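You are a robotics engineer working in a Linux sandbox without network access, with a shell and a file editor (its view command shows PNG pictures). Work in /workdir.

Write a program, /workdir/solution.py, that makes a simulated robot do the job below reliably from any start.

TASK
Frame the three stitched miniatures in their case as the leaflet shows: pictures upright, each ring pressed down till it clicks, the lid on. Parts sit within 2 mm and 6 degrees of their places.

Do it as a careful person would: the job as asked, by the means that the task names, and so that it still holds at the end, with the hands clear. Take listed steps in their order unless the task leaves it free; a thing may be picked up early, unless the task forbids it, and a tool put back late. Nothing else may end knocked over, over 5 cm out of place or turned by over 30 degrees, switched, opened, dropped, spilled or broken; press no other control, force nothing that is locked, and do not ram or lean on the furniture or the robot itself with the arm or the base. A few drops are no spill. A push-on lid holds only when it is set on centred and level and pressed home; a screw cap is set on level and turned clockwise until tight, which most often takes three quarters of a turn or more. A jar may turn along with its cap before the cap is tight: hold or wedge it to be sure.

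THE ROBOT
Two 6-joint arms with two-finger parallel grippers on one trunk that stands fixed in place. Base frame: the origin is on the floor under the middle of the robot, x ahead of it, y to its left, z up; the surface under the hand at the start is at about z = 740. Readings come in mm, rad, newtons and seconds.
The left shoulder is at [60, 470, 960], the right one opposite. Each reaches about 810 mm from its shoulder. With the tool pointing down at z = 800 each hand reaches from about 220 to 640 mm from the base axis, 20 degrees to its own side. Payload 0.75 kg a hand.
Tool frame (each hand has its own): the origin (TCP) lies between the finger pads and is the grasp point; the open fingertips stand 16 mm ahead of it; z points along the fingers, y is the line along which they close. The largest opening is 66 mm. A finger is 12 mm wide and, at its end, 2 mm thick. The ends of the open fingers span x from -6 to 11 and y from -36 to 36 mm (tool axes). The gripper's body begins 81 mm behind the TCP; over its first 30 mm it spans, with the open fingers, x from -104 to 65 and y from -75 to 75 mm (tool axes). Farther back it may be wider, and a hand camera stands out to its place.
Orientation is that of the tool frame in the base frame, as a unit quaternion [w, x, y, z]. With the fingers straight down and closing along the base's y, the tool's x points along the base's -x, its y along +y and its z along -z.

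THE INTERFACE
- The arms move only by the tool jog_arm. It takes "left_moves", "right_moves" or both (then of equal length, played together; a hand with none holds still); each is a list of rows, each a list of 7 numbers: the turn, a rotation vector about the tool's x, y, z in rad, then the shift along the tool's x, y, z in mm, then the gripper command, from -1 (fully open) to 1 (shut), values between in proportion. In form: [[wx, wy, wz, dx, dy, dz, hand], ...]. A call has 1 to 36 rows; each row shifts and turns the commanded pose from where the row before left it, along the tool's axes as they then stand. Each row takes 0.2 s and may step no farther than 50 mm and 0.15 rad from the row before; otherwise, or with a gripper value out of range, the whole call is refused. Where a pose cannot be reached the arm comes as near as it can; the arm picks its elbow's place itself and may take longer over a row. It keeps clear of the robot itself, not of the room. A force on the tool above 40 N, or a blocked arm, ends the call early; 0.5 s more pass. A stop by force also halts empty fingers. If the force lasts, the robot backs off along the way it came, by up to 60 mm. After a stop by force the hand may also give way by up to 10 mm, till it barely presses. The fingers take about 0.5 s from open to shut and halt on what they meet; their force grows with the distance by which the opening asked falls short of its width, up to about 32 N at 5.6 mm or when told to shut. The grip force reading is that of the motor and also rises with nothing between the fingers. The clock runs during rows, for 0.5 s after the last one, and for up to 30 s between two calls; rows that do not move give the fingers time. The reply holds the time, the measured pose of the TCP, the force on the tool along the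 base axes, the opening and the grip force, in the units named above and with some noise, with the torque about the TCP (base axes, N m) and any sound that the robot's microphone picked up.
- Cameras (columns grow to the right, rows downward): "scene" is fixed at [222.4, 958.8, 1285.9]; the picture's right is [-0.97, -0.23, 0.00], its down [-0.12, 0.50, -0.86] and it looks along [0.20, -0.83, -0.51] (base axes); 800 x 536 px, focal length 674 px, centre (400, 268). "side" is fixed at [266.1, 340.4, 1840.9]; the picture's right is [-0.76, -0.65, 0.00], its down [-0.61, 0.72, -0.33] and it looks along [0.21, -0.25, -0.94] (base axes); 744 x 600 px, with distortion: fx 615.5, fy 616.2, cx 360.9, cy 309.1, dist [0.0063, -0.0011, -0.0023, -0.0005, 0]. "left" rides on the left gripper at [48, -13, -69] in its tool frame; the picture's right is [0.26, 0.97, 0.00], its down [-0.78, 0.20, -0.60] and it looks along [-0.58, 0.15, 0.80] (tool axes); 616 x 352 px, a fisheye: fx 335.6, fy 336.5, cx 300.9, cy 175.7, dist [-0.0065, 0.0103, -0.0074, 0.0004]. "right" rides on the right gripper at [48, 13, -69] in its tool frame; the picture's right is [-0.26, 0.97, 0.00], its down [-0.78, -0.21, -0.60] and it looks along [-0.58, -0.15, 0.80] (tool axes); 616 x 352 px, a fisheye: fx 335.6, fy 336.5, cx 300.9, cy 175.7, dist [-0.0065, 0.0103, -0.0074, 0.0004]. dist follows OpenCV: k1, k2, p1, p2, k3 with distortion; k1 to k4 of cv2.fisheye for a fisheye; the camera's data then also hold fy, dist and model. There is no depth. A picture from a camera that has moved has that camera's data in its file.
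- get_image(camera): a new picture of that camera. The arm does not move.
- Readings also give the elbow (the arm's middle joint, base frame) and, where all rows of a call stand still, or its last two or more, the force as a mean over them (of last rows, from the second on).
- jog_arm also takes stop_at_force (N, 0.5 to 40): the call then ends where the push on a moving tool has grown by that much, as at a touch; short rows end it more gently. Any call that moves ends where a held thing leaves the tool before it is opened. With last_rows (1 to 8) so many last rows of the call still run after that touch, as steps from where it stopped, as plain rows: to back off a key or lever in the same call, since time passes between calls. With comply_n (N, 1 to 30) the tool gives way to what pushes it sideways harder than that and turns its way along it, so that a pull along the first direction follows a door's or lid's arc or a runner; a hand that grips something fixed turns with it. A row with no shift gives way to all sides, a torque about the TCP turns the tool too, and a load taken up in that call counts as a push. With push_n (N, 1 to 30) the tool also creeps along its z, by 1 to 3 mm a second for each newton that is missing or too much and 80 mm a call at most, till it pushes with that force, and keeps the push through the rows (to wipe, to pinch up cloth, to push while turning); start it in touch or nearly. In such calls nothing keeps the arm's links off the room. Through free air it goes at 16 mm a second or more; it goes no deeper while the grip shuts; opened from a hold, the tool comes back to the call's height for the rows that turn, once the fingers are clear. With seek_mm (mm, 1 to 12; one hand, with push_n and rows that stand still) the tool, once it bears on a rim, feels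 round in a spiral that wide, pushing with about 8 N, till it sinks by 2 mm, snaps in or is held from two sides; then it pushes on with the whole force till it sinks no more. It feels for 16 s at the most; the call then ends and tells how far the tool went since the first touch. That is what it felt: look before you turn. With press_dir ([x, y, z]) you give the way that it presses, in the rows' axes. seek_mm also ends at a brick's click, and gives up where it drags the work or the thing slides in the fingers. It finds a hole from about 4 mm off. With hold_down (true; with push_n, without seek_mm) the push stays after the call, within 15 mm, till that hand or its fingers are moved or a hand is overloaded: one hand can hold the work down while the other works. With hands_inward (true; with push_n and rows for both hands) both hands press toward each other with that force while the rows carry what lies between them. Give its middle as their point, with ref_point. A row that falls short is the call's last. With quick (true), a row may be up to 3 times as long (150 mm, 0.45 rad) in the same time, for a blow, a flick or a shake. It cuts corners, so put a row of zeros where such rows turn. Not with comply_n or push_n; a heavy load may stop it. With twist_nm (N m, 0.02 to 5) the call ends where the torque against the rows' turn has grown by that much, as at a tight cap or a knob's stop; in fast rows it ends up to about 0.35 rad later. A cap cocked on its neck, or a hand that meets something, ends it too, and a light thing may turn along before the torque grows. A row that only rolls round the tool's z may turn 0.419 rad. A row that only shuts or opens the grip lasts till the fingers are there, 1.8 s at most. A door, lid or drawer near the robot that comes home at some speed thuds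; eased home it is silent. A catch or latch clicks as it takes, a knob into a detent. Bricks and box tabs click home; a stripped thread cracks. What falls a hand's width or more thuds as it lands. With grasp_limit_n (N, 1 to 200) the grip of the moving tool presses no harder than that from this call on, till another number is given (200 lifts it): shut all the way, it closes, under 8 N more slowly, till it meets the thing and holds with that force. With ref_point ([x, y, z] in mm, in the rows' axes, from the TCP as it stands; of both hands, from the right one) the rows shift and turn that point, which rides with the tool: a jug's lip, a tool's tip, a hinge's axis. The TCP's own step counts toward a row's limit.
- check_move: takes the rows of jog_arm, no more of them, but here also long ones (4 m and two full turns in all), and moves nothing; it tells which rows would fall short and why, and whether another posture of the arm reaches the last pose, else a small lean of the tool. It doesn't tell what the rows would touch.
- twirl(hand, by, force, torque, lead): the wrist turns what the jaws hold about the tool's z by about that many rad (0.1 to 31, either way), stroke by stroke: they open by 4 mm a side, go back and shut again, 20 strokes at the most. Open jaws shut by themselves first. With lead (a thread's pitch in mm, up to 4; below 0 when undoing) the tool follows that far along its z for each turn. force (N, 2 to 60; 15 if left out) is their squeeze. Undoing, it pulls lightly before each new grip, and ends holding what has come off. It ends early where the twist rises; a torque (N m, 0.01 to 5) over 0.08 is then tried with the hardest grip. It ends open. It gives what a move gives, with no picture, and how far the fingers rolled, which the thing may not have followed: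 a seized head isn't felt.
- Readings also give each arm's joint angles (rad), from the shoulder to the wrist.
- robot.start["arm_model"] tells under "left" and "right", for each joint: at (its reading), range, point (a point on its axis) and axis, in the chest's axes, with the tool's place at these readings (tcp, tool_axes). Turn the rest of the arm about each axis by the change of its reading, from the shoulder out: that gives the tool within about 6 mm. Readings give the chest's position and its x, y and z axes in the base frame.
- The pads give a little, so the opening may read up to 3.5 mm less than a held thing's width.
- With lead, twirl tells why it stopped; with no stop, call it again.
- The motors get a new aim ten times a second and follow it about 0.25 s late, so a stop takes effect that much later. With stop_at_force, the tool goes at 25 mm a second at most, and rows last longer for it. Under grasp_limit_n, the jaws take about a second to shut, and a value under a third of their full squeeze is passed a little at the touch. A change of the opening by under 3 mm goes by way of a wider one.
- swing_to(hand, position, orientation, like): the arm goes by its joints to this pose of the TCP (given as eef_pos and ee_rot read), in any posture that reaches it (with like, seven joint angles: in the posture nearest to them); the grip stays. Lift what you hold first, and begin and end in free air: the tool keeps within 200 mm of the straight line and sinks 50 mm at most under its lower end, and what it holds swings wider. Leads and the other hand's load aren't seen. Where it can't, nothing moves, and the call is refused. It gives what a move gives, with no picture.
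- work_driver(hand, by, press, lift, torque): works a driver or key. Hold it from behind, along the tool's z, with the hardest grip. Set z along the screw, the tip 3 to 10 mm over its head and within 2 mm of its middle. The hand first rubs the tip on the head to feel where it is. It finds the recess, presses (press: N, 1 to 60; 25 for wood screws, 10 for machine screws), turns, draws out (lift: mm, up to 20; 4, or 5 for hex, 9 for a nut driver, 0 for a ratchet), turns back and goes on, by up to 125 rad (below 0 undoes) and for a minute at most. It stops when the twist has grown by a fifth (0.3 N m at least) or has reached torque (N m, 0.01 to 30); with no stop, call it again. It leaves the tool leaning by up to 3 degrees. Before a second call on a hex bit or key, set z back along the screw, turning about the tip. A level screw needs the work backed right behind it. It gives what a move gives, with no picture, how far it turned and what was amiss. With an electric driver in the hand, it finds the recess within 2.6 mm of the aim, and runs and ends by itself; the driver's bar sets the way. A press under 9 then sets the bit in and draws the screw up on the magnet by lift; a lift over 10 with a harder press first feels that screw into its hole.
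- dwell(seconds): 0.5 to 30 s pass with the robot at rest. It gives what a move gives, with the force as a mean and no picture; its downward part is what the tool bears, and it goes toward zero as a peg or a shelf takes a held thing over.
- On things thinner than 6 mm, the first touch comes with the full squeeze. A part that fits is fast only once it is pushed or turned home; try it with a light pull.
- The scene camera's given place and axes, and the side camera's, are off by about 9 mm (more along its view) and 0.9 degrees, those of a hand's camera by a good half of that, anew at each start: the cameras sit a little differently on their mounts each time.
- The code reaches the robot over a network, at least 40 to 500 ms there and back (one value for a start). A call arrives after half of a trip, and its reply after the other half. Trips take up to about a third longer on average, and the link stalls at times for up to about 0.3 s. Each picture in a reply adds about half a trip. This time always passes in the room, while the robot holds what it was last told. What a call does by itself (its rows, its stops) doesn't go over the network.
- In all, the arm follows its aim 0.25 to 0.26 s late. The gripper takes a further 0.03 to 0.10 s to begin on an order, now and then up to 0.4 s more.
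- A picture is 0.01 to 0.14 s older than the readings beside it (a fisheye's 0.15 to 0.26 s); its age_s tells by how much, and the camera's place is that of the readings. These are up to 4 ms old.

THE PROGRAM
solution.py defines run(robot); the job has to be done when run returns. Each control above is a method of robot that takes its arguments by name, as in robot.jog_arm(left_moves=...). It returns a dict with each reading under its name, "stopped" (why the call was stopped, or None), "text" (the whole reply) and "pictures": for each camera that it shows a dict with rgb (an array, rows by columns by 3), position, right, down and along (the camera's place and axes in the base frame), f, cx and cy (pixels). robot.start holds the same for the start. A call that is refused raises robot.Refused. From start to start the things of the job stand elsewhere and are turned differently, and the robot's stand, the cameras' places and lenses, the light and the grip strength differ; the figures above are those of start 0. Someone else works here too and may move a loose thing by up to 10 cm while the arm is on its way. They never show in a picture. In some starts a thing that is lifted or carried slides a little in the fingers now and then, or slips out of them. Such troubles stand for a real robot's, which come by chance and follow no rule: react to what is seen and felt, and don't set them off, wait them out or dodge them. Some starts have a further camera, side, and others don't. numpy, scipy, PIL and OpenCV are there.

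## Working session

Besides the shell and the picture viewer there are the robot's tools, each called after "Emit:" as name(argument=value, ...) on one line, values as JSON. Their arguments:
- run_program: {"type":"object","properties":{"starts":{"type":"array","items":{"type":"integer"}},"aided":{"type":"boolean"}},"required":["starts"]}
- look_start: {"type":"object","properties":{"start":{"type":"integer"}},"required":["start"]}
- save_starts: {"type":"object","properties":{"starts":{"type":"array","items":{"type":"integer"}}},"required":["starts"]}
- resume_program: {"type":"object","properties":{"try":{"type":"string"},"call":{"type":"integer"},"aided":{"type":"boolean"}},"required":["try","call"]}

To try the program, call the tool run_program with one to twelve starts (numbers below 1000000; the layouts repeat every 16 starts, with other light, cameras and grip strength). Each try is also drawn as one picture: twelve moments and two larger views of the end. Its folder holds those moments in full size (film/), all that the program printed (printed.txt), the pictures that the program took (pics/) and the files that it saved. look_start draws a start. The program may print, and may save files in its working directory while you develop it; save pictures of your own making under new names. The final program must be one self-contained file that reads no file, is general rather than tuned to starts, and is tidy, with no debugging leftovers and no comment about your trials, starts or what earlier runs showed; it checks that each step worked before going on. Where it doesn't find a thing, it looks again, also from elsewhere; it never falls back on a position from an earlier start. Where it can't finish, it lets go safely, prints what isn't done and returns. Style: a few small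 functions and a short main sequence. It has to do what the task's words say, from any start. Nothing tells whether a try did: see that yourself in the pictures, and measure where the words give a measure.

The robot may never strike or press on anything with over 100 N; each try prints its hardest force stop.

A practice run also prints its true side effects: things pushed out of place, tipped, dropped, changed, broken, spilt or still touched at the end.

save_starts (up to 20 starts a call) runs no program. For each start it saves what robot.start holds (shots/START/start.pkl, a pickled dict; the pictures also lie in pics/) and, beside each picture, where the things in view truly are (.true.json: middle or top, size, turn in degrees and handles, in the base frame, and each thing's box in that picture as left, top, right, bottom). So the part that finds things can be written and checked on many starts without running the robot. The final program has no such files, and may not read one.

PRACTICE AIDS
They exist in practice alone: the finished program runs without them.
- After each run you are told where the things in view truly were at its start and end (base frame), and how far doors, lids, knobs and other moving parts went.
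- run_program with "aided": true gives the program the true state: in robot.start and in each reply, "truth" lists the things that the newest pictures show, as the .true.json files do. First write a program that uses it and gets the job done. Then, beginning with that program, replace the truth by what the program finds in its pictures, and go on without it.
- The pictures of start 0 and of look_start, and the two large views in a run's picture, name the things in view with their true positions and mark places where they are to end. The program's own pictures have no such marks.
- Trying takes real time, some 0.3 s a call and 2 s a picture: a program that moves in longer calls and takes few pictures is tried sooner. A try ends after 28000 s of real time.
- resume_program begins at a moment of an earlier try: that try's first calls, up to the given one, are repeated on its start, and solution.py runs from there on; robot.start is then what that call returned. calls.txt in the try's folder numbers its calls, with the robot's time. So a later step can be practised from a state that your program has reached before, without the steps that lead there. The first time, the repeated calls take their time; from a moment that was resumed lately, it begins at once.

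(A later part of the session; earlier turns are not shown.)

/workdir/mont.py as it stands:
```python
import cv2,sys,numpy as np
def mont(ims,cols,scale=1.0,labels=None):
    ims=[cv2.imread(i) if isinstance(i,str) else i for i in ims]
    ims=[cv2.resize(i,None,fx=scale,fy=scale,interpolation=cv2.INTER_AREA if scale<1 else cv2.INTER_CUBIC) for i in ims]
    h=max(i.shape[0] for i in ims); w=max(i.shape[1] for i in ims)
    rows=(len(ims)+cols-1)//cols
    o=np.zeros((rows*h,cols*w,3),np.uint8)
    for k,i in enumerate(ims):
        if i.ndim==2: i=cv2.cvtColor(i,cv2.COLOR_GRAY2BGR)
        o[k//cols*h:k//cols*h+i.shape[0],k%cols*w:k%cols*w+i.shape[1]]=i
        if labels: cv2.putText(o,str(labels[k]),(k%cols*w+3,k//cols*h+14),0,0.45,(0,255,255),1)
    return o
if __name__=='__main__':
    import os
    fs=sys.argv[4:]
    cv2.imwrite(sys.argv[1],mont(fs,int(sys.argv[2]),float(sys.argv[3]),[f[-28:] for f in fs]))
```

View /workdir/v/a.jpg

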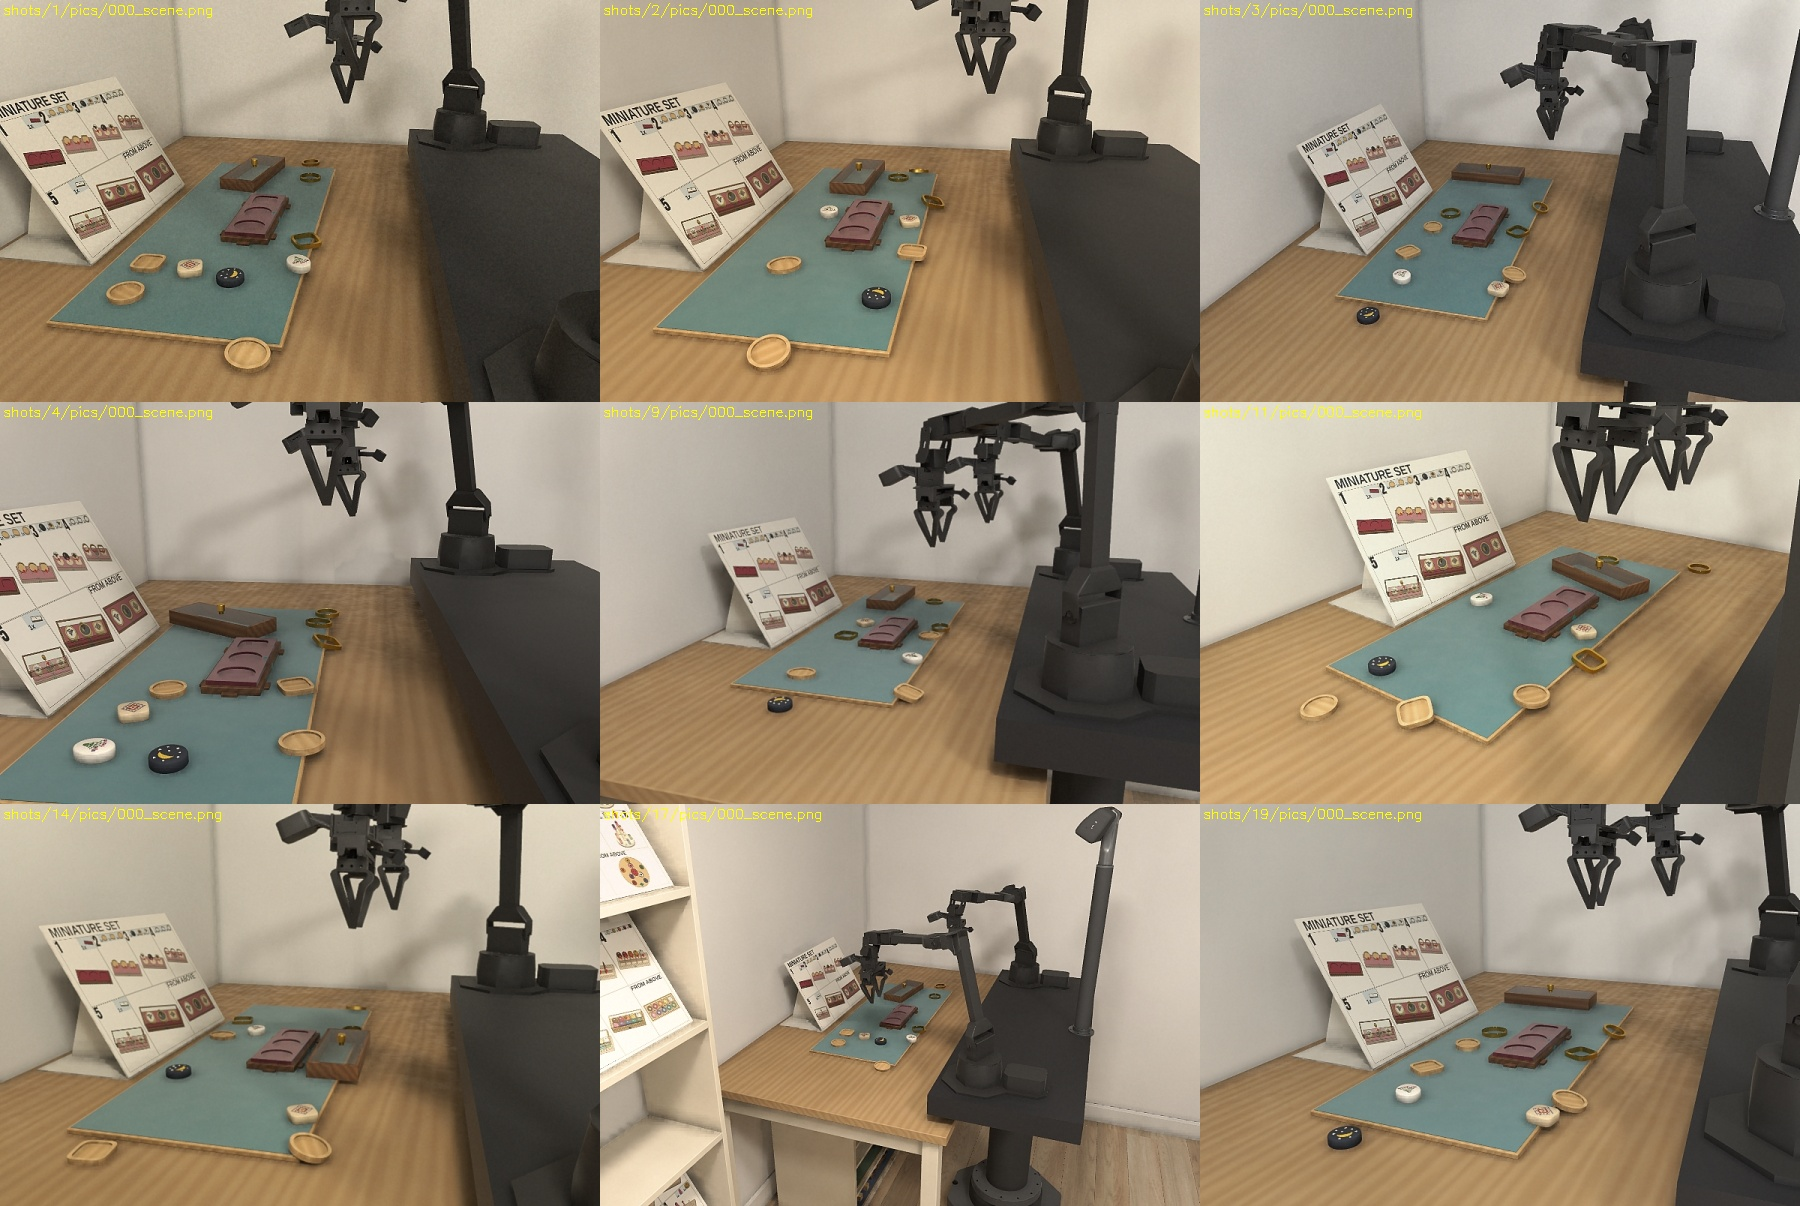

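View /workdir/v/b.jpg

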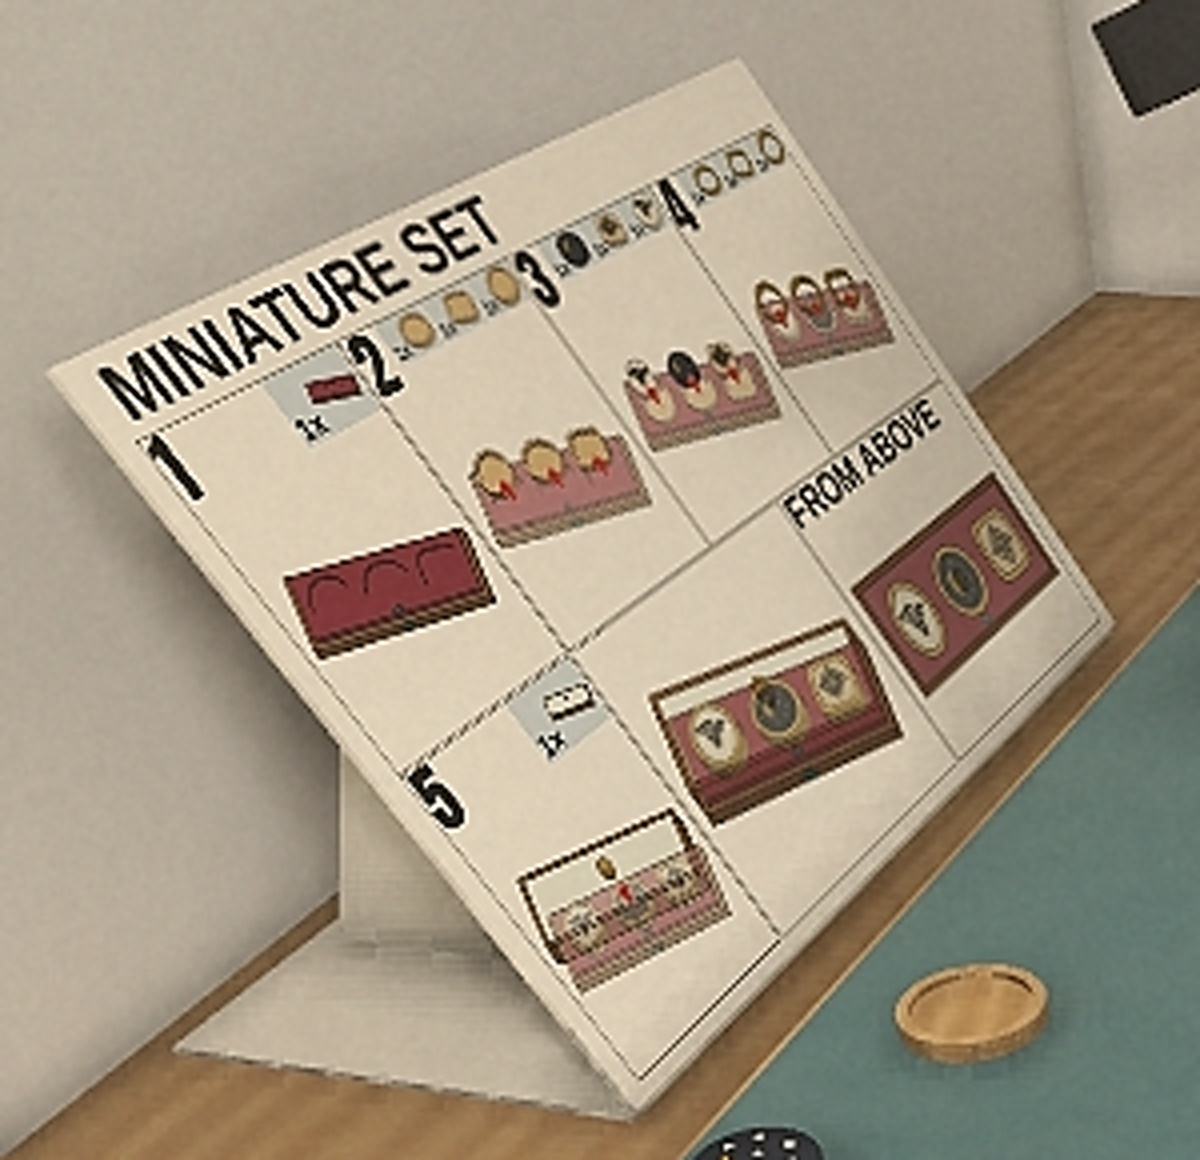

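```bash
cd /workdir; python3 mont.py v/a.jpg 3 1 shots/{0,1,4}/pics/000_left.png shots/{0,1,4}/pics/000_right.png shots/{15,17,5}/pics/000_left.png; python3 - <<'E'
import pickle,numpy as np
from scipy.spatial.transform import Rotation as R
np.set_printoptions(precision=3,suppress=True,linewidth=200)
for s in range(20):
    st=pickle.load(open(f'/workdir/shots/{s}/start.pkl','rb'))
    for h in ['left','right']:
        p=st['pictures'][h]; q=st[h+'_ee_rot']; r=R.from_quat(q[1:]+q[:1]).as_matrix()
        if s<8: print(s,h,p['rgb'].shape,p['f'],p['fy'],p['cx'],p['cy'],p['dist'],r.T@(p['position']-st[h+'_eef_pos']),r.T@p['right'],r.T@p['along'])
    print(s,[(c,p['rgb'].shape,p['f'],p.get('model')) for c,p in st['pictures'].items()])
E
```

```text
0 left (352, 616, 3) 335.6 336.5 300.9 175.7 [-0.006  0.01  -0.007  0.   ] [ 48.547 -12.341 -69.128] [0.256 0.967 0.001] [-0.576  0.151  0.803]
0 right (352, 616, 3) 335.6 336.5 300.9 175.7 [-0.006  0.01  -0.007  0.   ] [ 47.745  11.978 -69.325] [-0.257  0.966  0.   ] [-0.575 -0.153  0.804]
0 [('scene', (536, 800, 3), 674.5, None), ('right', (352, 616, 3), 335.6, 'fisheye'), ('left', (352, 616, 3), 335.6, 'fisheye'), ('side', (600, 744, 3), 615.5, 'radial')]
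1 left (352, 616, 3) 335.6 336.5 300.9 175.7 [-0.006  0.01  -0.007  0.   ] [ 48.877 -13.064 -68.979] [ 0.257  0.966 -0.   ] [-0.577  0.154  0.802]
1 right (352, 616, 3) 335.6 336.5 300.9 175.7 [-0.006  0.01  -0.007  0.   ] [ 47.721  12.15  -69.375] [-0.257  0.966  0.001] [-0.577 -0.154  0.803]
1 [('scene', (536, 800, 3), 647.7, None), ('right', (352, 616, 3), 335.6, 'fisheye'), ('left', (352, 616, 3), 335.6, 'fisheye'), ('side', (600, 744, 3), 627.0, 'radial')]
2 left (352, 616, 3) 335.6 336.5 300.9 175.7 [-0.006  0.01  -0.007  0.   ] [ 47.402 -12.223 -68.899] [ 0.256  0.967 -0.001] [-0.577  0.154  0.802]
2 right (352, 616, 3) 335.6 336.5 300.9 175.7 [-0.006  0.01  -0.007  0.   ] [ 48.1    13.16  -69.179] [-0.257  0.966 -0.   ] [-0.576 -0.153  0.803]
2 [('scene', (536, 800, 3), 643.1, None), ('right', (352, 616, 3), 335.6, 'fisheye'), ('left', (352, 616, 3), 335.6, 'fisheye'), ('side', (600, 744, 3), 712.7, 'radial')]
3 left (352, 616, 3) 335.6 336.5 300.9 175.7 [-0.006  0.01  -0.007  0.   ] [ 47.999 -13.459 -69.183] [ 0.257  0.966 -0.002] [-0.576  0.154  0.803]
3 right (352, 616, 3) 335.6 336.5 300.9 175.7 [-0.006  0.01  -0.007  0.   ] [ 47.179  12.509 -69.404] [-0.258  0.966 -0.001] [-0.576 -0.153  0.803]
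3 [('scene', (536, 800, 3), 736.3, None), ('right', (352, 616, 3), 335.6, 'fisheye'), ('left', (352, 616, 3), 335.6, 'fisheye'), ('side', (600, 744, 3), 624.9, 'radial')]
4 left (352, 616, 3) 335.6 336.5 300.9 175.7 [-0.006  0.01  -0.007  0.   ] [ 48.205 -12.204 -68.951] [ 0.257  0.966 -0.001] [-0.575  0.154  0.803]
4 right (352, 616, 3) 335.6 336.5 300.9 175.7 [-0.006  0.01  -0.007  0.   ] [ 48.042  12.758 -69.28 ] [-0.256  0.967  0.001] [-0.576 -0.153  0.803]
4 [('scene', (536, 800, 3), 727.0, None), ('right', (352, 616, 3), 335.6, 'fisheye'), ('left', (352, 616, 3), 335.6, 'fisheye'), ('side', (600, 744, 3), 821.7, 'radial')]
5 left (352, 616, 3) 335.6 336.5 300.9 175.7 [-0.006  0.01  -0.007  0.   ] [ 48.378 -12.278 -68.698] [ 0.256  0.967 -0.   ] [-0.577  0.153  0.802]
5 right (352, 616, 3) 335.6 336.5 300.9 175.7 [-0.006  0.01  -0.007  0.   ] [ 47.843  12.349 -69.665] [-0.256  0.967 -0.   ] [-0.576 -0.152  0.803]
5 [('scene', (536, 800, 3), 736.3, None), ('right', (352, 616, 3), 335.6, 'fisheye'), ('left', (352, 616, 3), 335.6, 'fisheye'), ('side', (600, 744, 3), 558.3, 'radial')]
6 left (352, 616, 3) 335.6 336.5 300.9 175.7 [-0.006  0.01  -0.007  0.   ] [ 47.701 -11.628 -68.589] [0.257 0.966 0.001] [-0.576  0.152  0.803]
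6 right (352, 616, 3) 335.6 336.5 300.9 175.7 [-0.006  0.01  -0.007  0.   ] [ 48.19   12.963 -69.372] [-0.254  0.967  0.002] [-0.576 -0.153  0.803]
6 [('scene', (536, 800, 3), 641.3, None), ('right', (352, 616, 3), 335.6, 'fisheye'), ('left', (352, 616, 3), 335.6, 'fisheye'), ('side', (600, 744, 3), 596.5, 'radial')]
7 left (352, 616, 3) 335.6 336.5 300.9 175.7 [-0.006  0.01  -0.007  0.   ] [ 48.104 -13.141 -69.035] [0.255 0.967 0.   ] [-0.576  0.152  0.803]
7 right (352, 616, 3) 335.6 336.5 300.9 175.7 [-0.006  0.01  -0.007  0.   ] [ 47.366  12.256 -69.368] [-0.256  0.967  0.001] [-0.576 -0.153  0.803]
7 [('scene', (536, 800, 3), 736.3, None), ('right', (352, 616, 3), 335.6, 'fisheye'), ('left', (352, 616, 3), 335.6, 'fisheye'), ('side', (600, 744, 3), 584.4, 'radial')]
8 [('scene', (536, 800, 3), 726.2, None), ('right', (352, 616, 3), 335.6, 'fisheye'), ('left', (352, 616, 3), 335.6, 'fisheye'), ('side', (600, 744, 3), 758.0, 'radial')]
9 [('scene', (536, 800, 3), 736.3, None), ('right', (352, 616, 3), 335.6, 'fisheye'), ('left', (352, 616, 3), 335.6, 'fisheye'), ('side', (600, 744, 3), 821.7, 'radial')]
10 [('scene', (536, 800, 3), 736.3, None), ('right', (352, 616, 3), 335.6, 'fisheye'), ('left', (352, 616, 3), 335.6, 'fisheye'), ('side', (600, 744, 3), 821.7, 'radial')]
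11 [('scene', (536, 800, 3), 736.3, None), ('right', (352, 616, 3), 335.6, 'fisheye'), ('left', (352, 616, 3), 335.6, 'fisheye'), ('side', (600, 744, 3), 630.3, 'radial')]
12 [('scene', (536, 800, 3), 736.3, None), ('right', (352, 616, 3), 335.6, 'fisheye'), ('left', (352, 616, 3), 335.6, 'fisheye'), ('side', (600, 744, 3), 821.7, 'radial')]
13 [('scene', (536, 800, 3), 614.9, None), ('right', (352, 616, 3), 335.6, 'fisheye'), ('left', (352, 616, 3), 335.6, 'fisheye'), ('side', (600, 744, 3), 658.1, 'radial')]
14 [('scene', (536, 800, 3), 695.8, None), ('right', (352, 616, 3), 335.6, 'fisheye'), ('left', (352, 616, 3), 335.6, 'fisheye'), ('side', (600, 744, 3), 535.2, 'radial')]
15 [('scene', (536, 800, 3), 736.3, None), ('right', (352, 616, 3), 335.6, 'fisheye'), ('left', (352, 616, 3), 335.6, 'fisheye'), ('side', (600, 744, 3), 821.7, 'radial')]
16 [('scene', (536, 800, 3), 710.0, None), ('right', (352, 616, 3), 335.6, 'fisheye'), ('left', (352, 616, 3), 335.6, 'fisheye'), ('side', (600, 744, 3), 609.9, 'radial')]
17 [('scene', (536, 800, 3), 736.3, None), ('right', (352, 616, 3), 335.6, 'fisheye'), ('left', (352, 616, 3), 335.6, 'fisheye'), ('side', (600, 744, 3), 642.9, 'radial')]
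18 [('scene', (536, 800, 3), 736.3, None), ('right', (352, 616, 3), 335.6, 'fisheye'), ('left', (352, 616, 3), 335.6, 'fisheye'), ('side', (600, 744, 3), 670.8, 'radial')]
19 [('scene', (536, 800, 3), 736.3, None), ('right', (352, 616, 3), 335.6, 'fisheye'), ('left', (352, 616, 3), 335.6, 'fisheye'), ('side', (600, 744, 3), 683.2, 'radial')]
```

View /workdir/v/a.jpg

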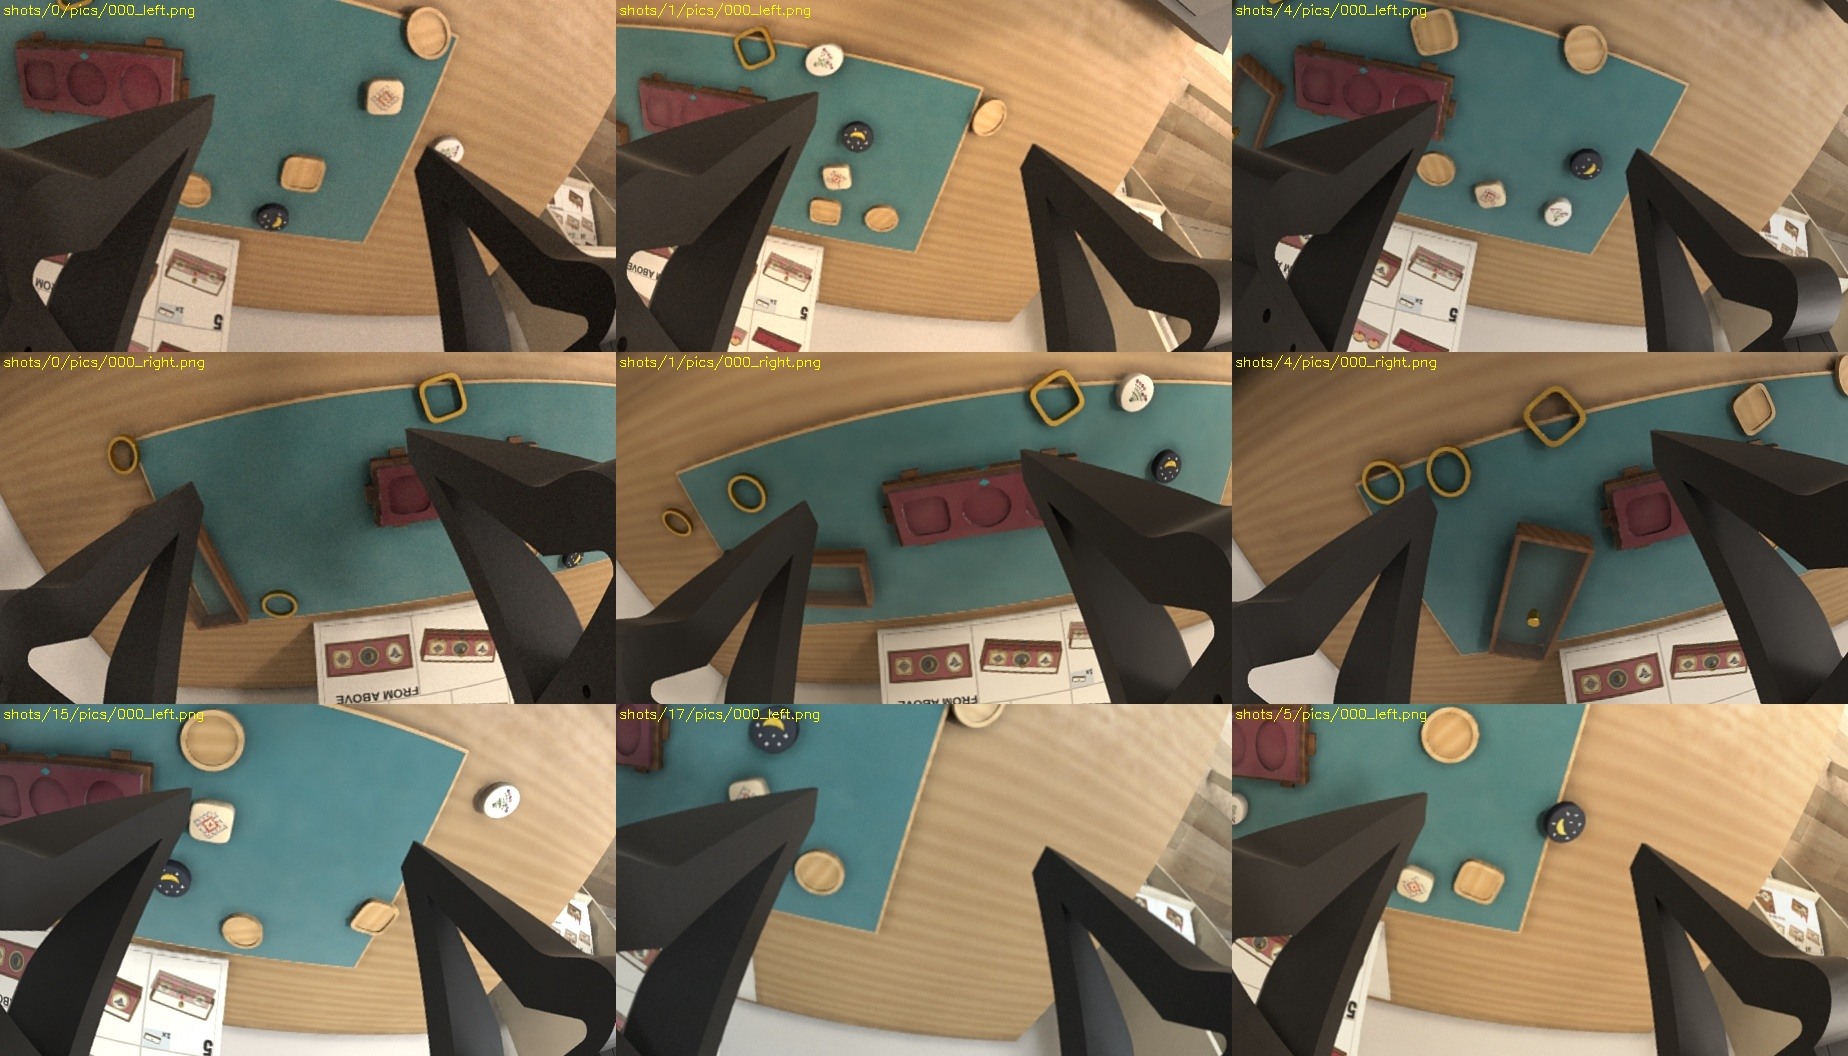

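```bash
cd /workdir; cat > solution.py <<'E'
import numpy as np, pickle, time, os
from scipy.spatial.transform import Rotation as Rot
np.set_printoptions(precision=2,suppress=True,linewidth=200)
def pose(r,h):
    q=r[h+'_ee_rot']; return np.array(r[h+'_eef_pos']),Rot.from_quat(list(q[1:])+[q[0]]).as_matrix()
DOWN=np.diag([-1.,1,-1])
def ori(yaw,lean):
    return Rot.from_euler('z',yaw,degrees=True).as_matrix()@Rot.from_euler('y',-lean,degrees=True).as_matrix()@DOWN
def run(robot):
    log=[]
    print(os.getcwd())
    cmd={h:pose(robot.start,h) for h in('left','right')}
    def go(h,p,R,g=-1,step=25):
        p=np.array(p,float)
        p0,R0=cmd[h]; w=Rot.from_matrix(R0.T@R).as_rotvec()
        n=int(max(1,np.ceil(np.linalg.norm(p-p0)/step),np.ceil(np.linalg.norm(w)/0.12)))
        rows=[];Rk=R0
        for k in range(n):
            rows.append(list(w/n)+list(Rk.T@(p-p0)/n)+[g]); Rk=Rk@Rot.from_rotvec(w/n).as_matrix()
        t=time.time()
        r=robot.jog_arm(**{h+'_moves':[[float(x) for x in a] for a in rows]})
        cmd[h]=(p,R); pm,Rm=pose(r,h)
        print(h,p,'err',pm-p,np.degrees(Rot.from_matrix(Rm@R.T).as_rotvec()),r['stopped'],r[h+'_force'],r['time_s'],list(r['pictures']),round(time.time()-t,2))
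        log.append(r)
        return r
    def pic(h):
        t=time.time(); r=robot.get_image(camera=h); log.append(r); print('pic',time.time()-t,r.keys()); return r
    p,R=cmd['left']
    r=go('left',p,R); print(r['text'],r.keys())
    go('left',p,R)
    go('left',p+[0,0,-50],R)
    go('left',p+[0,0,-50],R)
    go('left',p+[0,0,-50],R)
    go('left',[460,200,900],ori(-30,0)); r=pic('left'); print(r['text'])
    go('left',[500,140,830],ori(-30,0)); pic('left')
    go('left',[500,145,810],ori(0,0)); pic('left')
    go('left',[640,200,950],ori(-20,25)); pic('left')
    go('left',[660,120,920],ori(-20,35)); pic('left')
    go('left',[660,120,860],ori(-30,35)); pic('left')
    go('left',[640,207,810],ori(-20,15)); pic('left')
    go('left',[665,320,810],ori(-10,10)); pic('left')
    go('left',[586,344,810],ori(0,0)); pic('left')
    go('left',[465,406,810],ori(0,0)); pic('left')
    go('left',[384,430,810],ori(0,0)); pic('left')
    go('left',[518,520,810],ori(0,0)); pic('left'); pic('scene')
    go('left',[518,520,810],ori(90,0),1); pic('left'); pic('scene')
    go('right',[500,-290,900],ori(0,0)); pic('right')
    go('right',[574,-290,850],ori(0,0)); pic('right')
    go('right',[574,-290,850],ori(90,0)); pic('right')
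    go('right',[391,-325,850],ori(0,0))
    go('right',[391,-325,810],ori(0,0)); pic('right')
    pickle.dump(log,open('log.pkl','wb'))
E
```

```text
(no output)
```

Emit:
run_program(starts=[0], aided=true)

```text
start 0: the program ran to its end; ended at 49 s after 42 calls; force stops 0; side effects: none; picture: runs/002_start0/film.png
truly, at the start (base frame, mm): oval frame back middle [384.0, 430.0, 753.0], turned -49.0 degrees; posy miniature middle [518.0, 520.0, 746.0], turned -6.0 degrees; square frame back middle [586.0, 344.0, 753.0], turned 0.0 degrees; sampler miniature middle [465.0, 406.0, 755.0], turned 14.0 degrees; round frame back middle [640.0, 207.0, 753.0], turned 107.0 degrees; moon miniature middle [665.0, 320.0, 755.0], turned -108.0 degrees; case lid middle [574.0, -290.0, 773.0], turned -174.0 degrees; oval frame ring middle [391.0, -325.0, 750.0], turned 30.0 degrees; square frame ring middle [392.0, 59.0, 753.0], turned 15.0 degrees; round frame ring middle [666.0, -182.0, 753.0], turned -4.0 degrees; miniature case middle [500.0, 80.0, 758.0], turned -90.0 degrees; teal project board middle [540.0, 80.0, 747.0], turned -90.0 degrees
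truly, at the end (base frame, mm): oval frame back middle [384.0, 430.0, 753.0], turned -49.0 degrees; posy miniature middle [518.0, 520.0, 746.0], turned -6.0 degrees; square frame back middle [586.0, 344.0, 753.0], turned 0.0 degrees; sampler miniature middle [465.0, 406.0, 755.0], turned 14.0 degrees; round frame back middle [640.0, 207.0, 753.0], turned 107.0 degrees; moon miniature middle [665.0, 320.0, 755.0], turned -108.0 degrees; case lid middle [574.0, -290.0, 773.0], turned -174.0 degrees; oval frame ring middle [391.0, -325.0, 750.0], turned 30.0 degrees; square frame ring middle [392.0, 59.0, 753.0], turned 15.0 degrees; round frame ring middle [666.0, -182.0, 753.0], turned -4.0 degrees; miniature case middle [500.0, 80.0, 758.0], turned -90.0 degrees; teal project board middle [540.0, 80.0, 747.0], turned -90.0 degrees
aken', 'truth', 'pictures'])
left [660. 120. 860.] err [ 1.8 -1.3  6. ] [-0.01 -0.29  0.13] None [1.1, -0.4, 3.3] 17.4 [] 0.97
pic 1.5137557983398438 dict_keys(['stopped', 'text', 'taken', 'truth', 'pictures'])
left [640. 207. 810.] err [ 0.7 -0.1  1.7] [-0.18 -0.14 -0.01] None [-11.4, 5.0, 1.4] 19.5 [] 1.31
pic 2.0869405269622803 dict_keys(['stopped', 'text', 'taken', 'truth', 'pictures'])
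left [665. 320. 810.] err [0.9 1.2 1.8] [0.06 0.1  0.22] None [-14.4, 2.7, 0.5] 21.5 [] 1.25
pic 1.5684659481048584 dict_keys(['stopped', 'text', 'taken', 'truth', 'pictures'])
left [586. 344. 810.] err [ -0.4  -1.5 -12. ] [ 0.11  1.15 -0.46] None [11.9, -2.4, -4.4] 23.4 [] 1.14
pic 1.3917274475097656 dict_keys(['stopped', 'text', 'taken', 'truth', 'pictures'])
left [465. 406. 810.] err [-0.1 -2.1 -5.7] [-0.23  1.03 -0.11] None [7.0, -1.8, -3.9] 25.6 [] 1.37
pic 1.9471087455749512 dict_keys(['stopped', 'text', 'taken', 'truth', 'pictures'])
left [384. 430. 810.] err [ 1.1 -2.9 -2.3] [-0.34  0.57 -0.23] None [6.0, -0.7, -3.0] 27.5 [] 1.16
pic 1.352858066558838 dict_keys(['stopped', 'text', 'taken', 'truth', 'pictures'])
left [518. 520. 810.] err [-1.1 -2.8  0.6] [-0.57  0.11 -0.11] None [-6.7, -1.4, 1.0] 29.9 [] 1.68
pic 1.4606051445007324 dict_keys(['stopped', 'text', 'taken', 'truth', 'pictures'])
pic 1.1484854221343994 dict_keys(['stopped', 'text', 'taken', 'truth', 'pictures'])
left [518. 520. 810.] err [-0.4 -3.   0.4] [-0.57  0.08 -0.08] None [-3.4, -0.4, 0.5] 34.1 [] 2.34
pic 1.7558090686798096 dict_keys(['stopped', 'text', 'taken', 'truth', 'pictures'])
pic 0.9527099132537842 dict_keys(['stopped', 'text', 'taken', 'truth', 'pictures'])
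right [ 500. -290.  900.] err [-1.9  0.3  2.4] [ 0.69  0.23 -0.23] None [-3.6, -1.6, 0.8] 37.8 [] 1.86
pic 1.4185807704925537 dict_keys(['stopped', 'text', 'taken', 'truth', 'pictures'])
right [ 574. -290.  850.] err [-3.2  1.9 -0.2] [ 0.69  0.34 -0.23] None [-9.8, -2.8, -0.1] 39.6 [] 1.3
pic 1.5684359073638916 dict_keys(['stopped', 'text', 'taken', 'truth', 'pictures'])
right [ 574. -290.  850.] err [-0.5  2.9  0.1] [ 0.81  0.16 -0.4 ] None [-2.4, -0.6, -0.2] 43.5 [] 1.85
pic 1.6276938915252686 dict_keys(['stopped', 'text', 'taken', 'truth', 'pictures'])
right [ 391. -325.  850.] err [ 0.2  1.4 -3.9] [0.57 0.69 0.  ] None [6.2, 2.0, -2.1] 47.4 [] 2.16
right [ 391. -325.  810.] err [1.9 3.1 4.2] [ 0.92 -0.34 -0.11] None [1.5, 0.9, 1.8] 48.6 [] 1.42
pic 1.2691783905029297 dict_keys(['stopped', 'text', 'taken', 'truth', 'pictures'])
```

```bash
cd /workdir; ls runs runs/002_start0 runs/002_start0/pics; cat runs/002_start0/printed.txt | head -60; cat runs/002_start0/calls.txt | head -10 | cut -c1-300
```

```text
runs:
002_start0

runs/002_start0:
calls.txt
film
film.png
log.pkl
pics
printed.txt
solution.py

runs/002_start0/pics:
000_left.json
000_left.png
000_right.json
000_right.png
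000_scene.json
000_scene.png
000_side.json
000_side.png
008_left.json
008_left.png
010_left.json
010_left.png
012_left.json
012_left.png
015_left.json
015_left.png
017_left.json
017_left.png
019_left.json
019_left.png
022_left.json
022_left.png
024_left.json
024_left.png
026_left.json
026_left.png
029_left.json
029_left.png
031_left.json
031_left.png
033_left.json
033_left.png
034_scene.json
034_scene.png
036_left.json
036_left.png
037_scene.json
037_scene.png
039_right.json
039_right.png
042_right.json
042_right.png
044_right.json
044_right.png
048_right.json
048_right.png
/workdir/runs/002_start0
left [ 394.5  294.8 1011.4] err [0.2 0.4 0. ] [-0.   -0.11 -0.  ] None [0.9, 0.0, 0.2] 0.9 [] 0.63
time_s: 0.9
left_eef_pos: [394.7, 295.2, 1011.4]
left_ee_rot: [-0.006, 0.001, 1.0, 0.004]
left_force: [0.9, 0.0, 0.2]
left_mean force: [0.51, -0.07, 0.23]
left_torque: [-0.04, 0.09, 0.0]
left_width: 65.9
left_gripper_force: 0.2
left_joint angles: [0.483, 0.082, 0.0, 1.634, -0.002, 1.443, 0.48]
left_elbow: [133.9, 431.0, 1254.0]
right_eef_pos: [344.8, -74.6, 1030.6]
right_ee_rot: [-0.005, -0.002, 1.0, -0.008]
right_force: [2.5, 3.7, 1.2]
right_mean force: [2.21, 3.54, 2.05]
right_torque: [-0.12, 0.02, 0.02]
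right_width: 65.9
right_gripper_force: 0.0
right_joint angles: [0.946, 0.487, 0.0, 0.974, 0.0, 1.7, 0.942]
right_elbow: [173.0, -312.9, 1197.0]
left joints allow a turn about the tool's z of: [3.491, -2.443]
chest position: [0.1, -0.1, 959.9]
chest axes: [[1.0, 0.0, 0.0], [0.0, 1.0, 0.0], [0.0, 0.0, 1.0]] dict_keys(['stopped', 'text', 'time_s', 'left_eef_pos', 'left_ee_rot', 'left_force', 'left_mean force', 'left_torque', 'left_width', 'left_gripper_force', 'left_joint angles', 'left_elbow', 'right_eef_pos', 'right_ee_rot', 'right_force', 'right_mean force', 'right_torque', 'right_width', 'right_gripper_force', 'right_joint angles', 'right_elbow', "left joints allow a turn about the tool's z of", 'chest position', 'chest axes', 'truth', 'pictures'])
left [ 394.5  294.8 1011.4] err [0.2 0.4 0. ] [-0.   -0.11 -0.  ] None [0.7, -0.3, 0.3] 1.8 [] 0.61
left [394.5 294.8 961.4] err [ 1.7 -0.8  5.7] [-0.23 -0.69 -0.  ] None [0.6, -0.5, 2.2] 2.9 [] 0.74
left [394.5 294.8 961.4] err [ 1.4 -0.9  5.1] [-0.12 -0.69 -0.  ] None [0.8, -0.3, 2.9] 3.9 [] 0.68
left [394.5 294.8 961.4] err [ 1.3 -0.8  4.9] [-0.12 -0.57 -0.  ] None [0.9, -0.1, 3.0] 4.8 [] 0.66
left [460. 200. 900.] err [-1.2  1.6  1.5] [0.14 0.08 0.45] None [-6.4, 4.7, 0.3] 6.7 [] 1.27
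pic 1.9810278415679932 dict_keys(['stopped', 'text', 'taken', 'truth', 'pictures'])
taken
left [500. 140. 830.] err [0.4 1.3 1.7] [ 0.11 -0.03  0.2 ] None [-9.5, 6.7, -0.5] 8.7 [] 1.24
pic 1.2832024097442627 dict_keys(['stopped', 'text', 'taken', 'truth', 'pictures'])
left [500. 145. 810.] err [ 2.  -2.4  5.8] [-0.23 -0.34 -0.23] None [-0.1, -0.9, 2.1] 10.8 [] 1.09
pic 1.2280137538909912 dict_keys(['stopped', 'text', 'taken', 'truth', 'pictures'])
left [640. 200. 950.] err [-0.7  1.1 -6.9] [0.33 1.05 0.22] None [-7.6, 3.6, -2.9] 13.8 [] 1.65
pic 1.7749271392822266 dict_keys(['stopped', 'text', 'taken', 'truth', 'pictures'])
left [660. 120. 920.] err [-1.4 -1.9  0.5] [ 0.38  0.31 -0.19] None [-2.0, 1.4, 0.5] 15.8 [] 1.28
pic 1.3565118312835693 dict_keys(['stopped', 'text', 'taken', 'truth', 'pictures'])
left [660. 120. 860.] err [ 1.8 -1.3  6. ] [-0.01 -0.29  0.13] None [1.1, -0.4, 3.3] 17.4 [] 0.97
pic 1.5137557983398438 dict_keys(['stopped', 'text', 'taken', 'truth', 'pictures'])
left [640. 207. 810.] err [ 0.7 -0.1  1.7] [-0.18 -0.14 -0.01] None [-11.4, 5.0, 1.4] 19.5 [] 1.31
pic 2.0869405269622803 dict_keys(['stopped', 'text', 'taken', 'truth', 'pictures'])
left [665. 320. 810.] err [0.9 1.2 1.8] [0.06 0.1  0.22] None [-14.4, 2.7, 0.5] 21.5 [] 1.25
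pic 1.5684659481048584 dict_keys(['stopped', 'text', 'taken', 'truth', 'pictures'])
left [586. 344. 810.] err [ -0.4  -1.5 -12. ] [ 0.11  1.15 -0.46] None [11.9, -2.4, -4.4] 23.4 [] 1.14
pic 1.3917274475097656 dict_keys(['stopped', 'text', 'taken', 'truth', 'pictures'])
left [465. 406. 810.] err [-0.1 -2.1 -5.7] [-0.23  1.03 -0.11] None [7.0, -1.8, -3.9] 25.6 [] 1.37
pic 1.9471087455749512 dict_keys(['stopped', 'text', 'taken', 'truth', 'pictures'])
left [384. 430. 810.] err [ 1.1 -2.9 -2.3] [-0.34  0.57 -0.23] None [6.0, -0.7, -3.0] 27.5 [] 1.16
pic 1.352858066558838 dict_keys(['stopped', 'text', 'taken', 'truth', 'pictures'])
left [518. 520. 810.] err [-1.1 -2.8  0.6] [-0.57  0.11 -0.11] None [-6.7, -1.4, 1.0] 29.9 [] 1.68
pic 1.4606051445007324 dict_keys(['stopped', 'text', 'taken', 'truth', 'pictures'])
pic 1.1484854221343994 dict_keys(['stopped', 'text', 'taken', 'truth', 'pictures'])
left [518. 520. 810.] err [-0.4 -3.   0.4] [-0.57  0.08 -0.08] None [-3.4, -0.4, 0.5] 34.1 [] 2.34
pic 1.7558090686798096 dict_keys(['stopped', 'text', 'taken', 'truth', 'pictures'])
pic 0.9527099132537842 dict_keys(['stopped', 'text', 'taken', 'truth', 'pictures'])
right [ 500. -290.  900.] err [-1.9  0.3  2.4] [ 0.69  0.23 -0.23] None [-3.6, -1.6, 0.8] 37.8 [] 1.86
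pic 1.4185807704925537 dict_keys(['stopped', 'text', 'taken', 'truth', 'pictures'])
right [ 574. -290.  850.] err [-3.2  1.9 -0.2] [ 0.69  0.34 -0.23] None [-9.8, -2.8, -0.1] 39.6 [] 1.3
1 0.9 s jog_arm
2 1.8 s jog_arm
3 2.9 s jog_arm
4 3.9 s jog_arm
5 4.8 s jog_arm
6 6.7 s jog_arm
7 6.9 s get_image
8 8.7 s jog_arm
9 9.0 s get_image
10 10.8 s jog_arm
```

View /workdir/runs/002_start0/film.png

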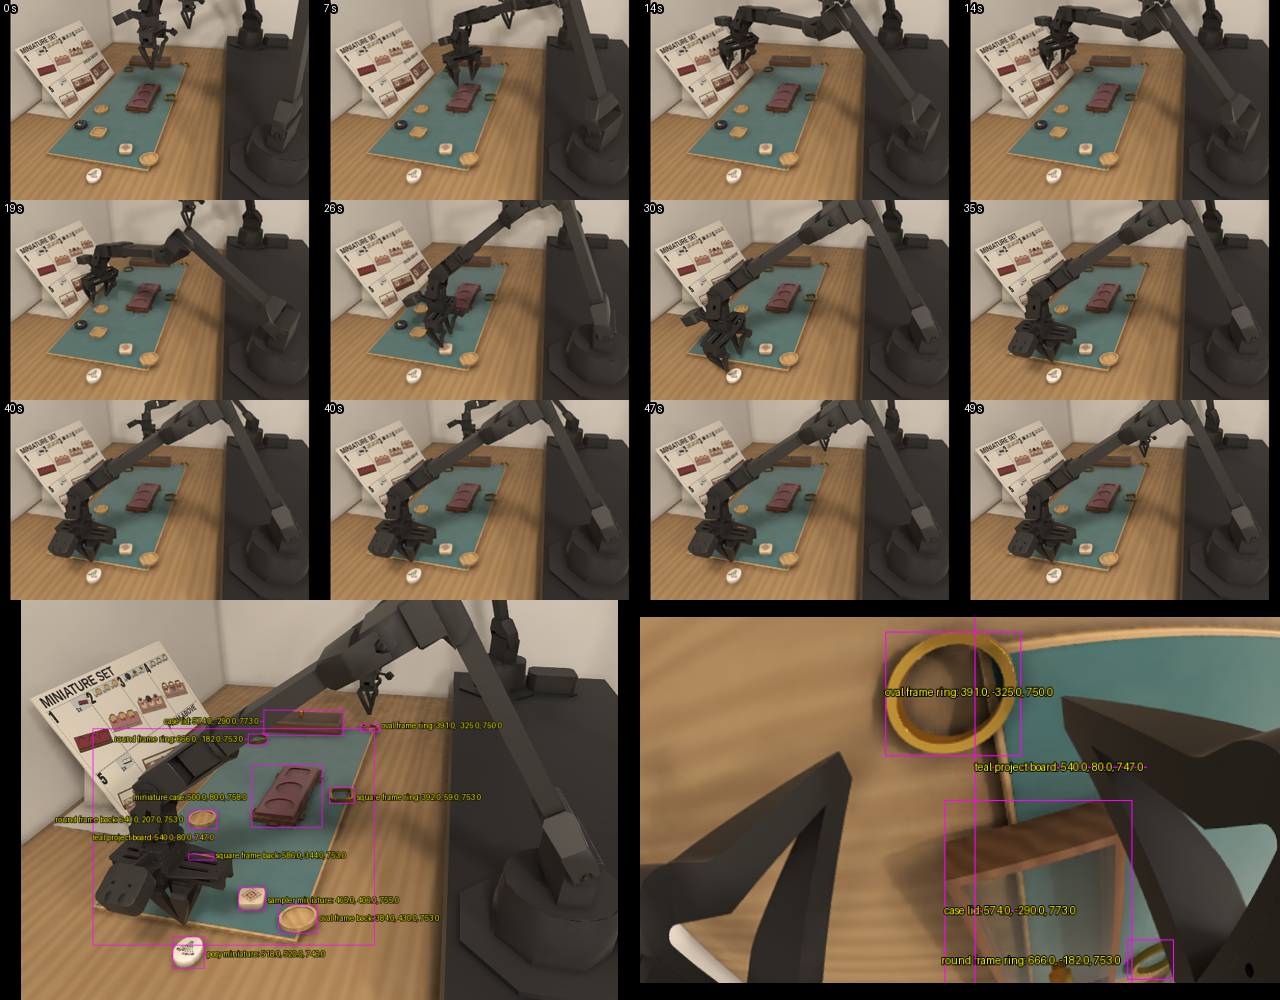

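```bash
cd /workdir; d=runs/002_start0/pics; python3 mont.py v/a.jpg 3 1 $d/0{08,10,12,15,17,19,22,24,26}_left.png;  python3 mont.py v/b.jpg 3 1 $d/0{29,31,33,36}_left.png $d/0{39,42,44,48}_right.png
```

```text
(no output)
```

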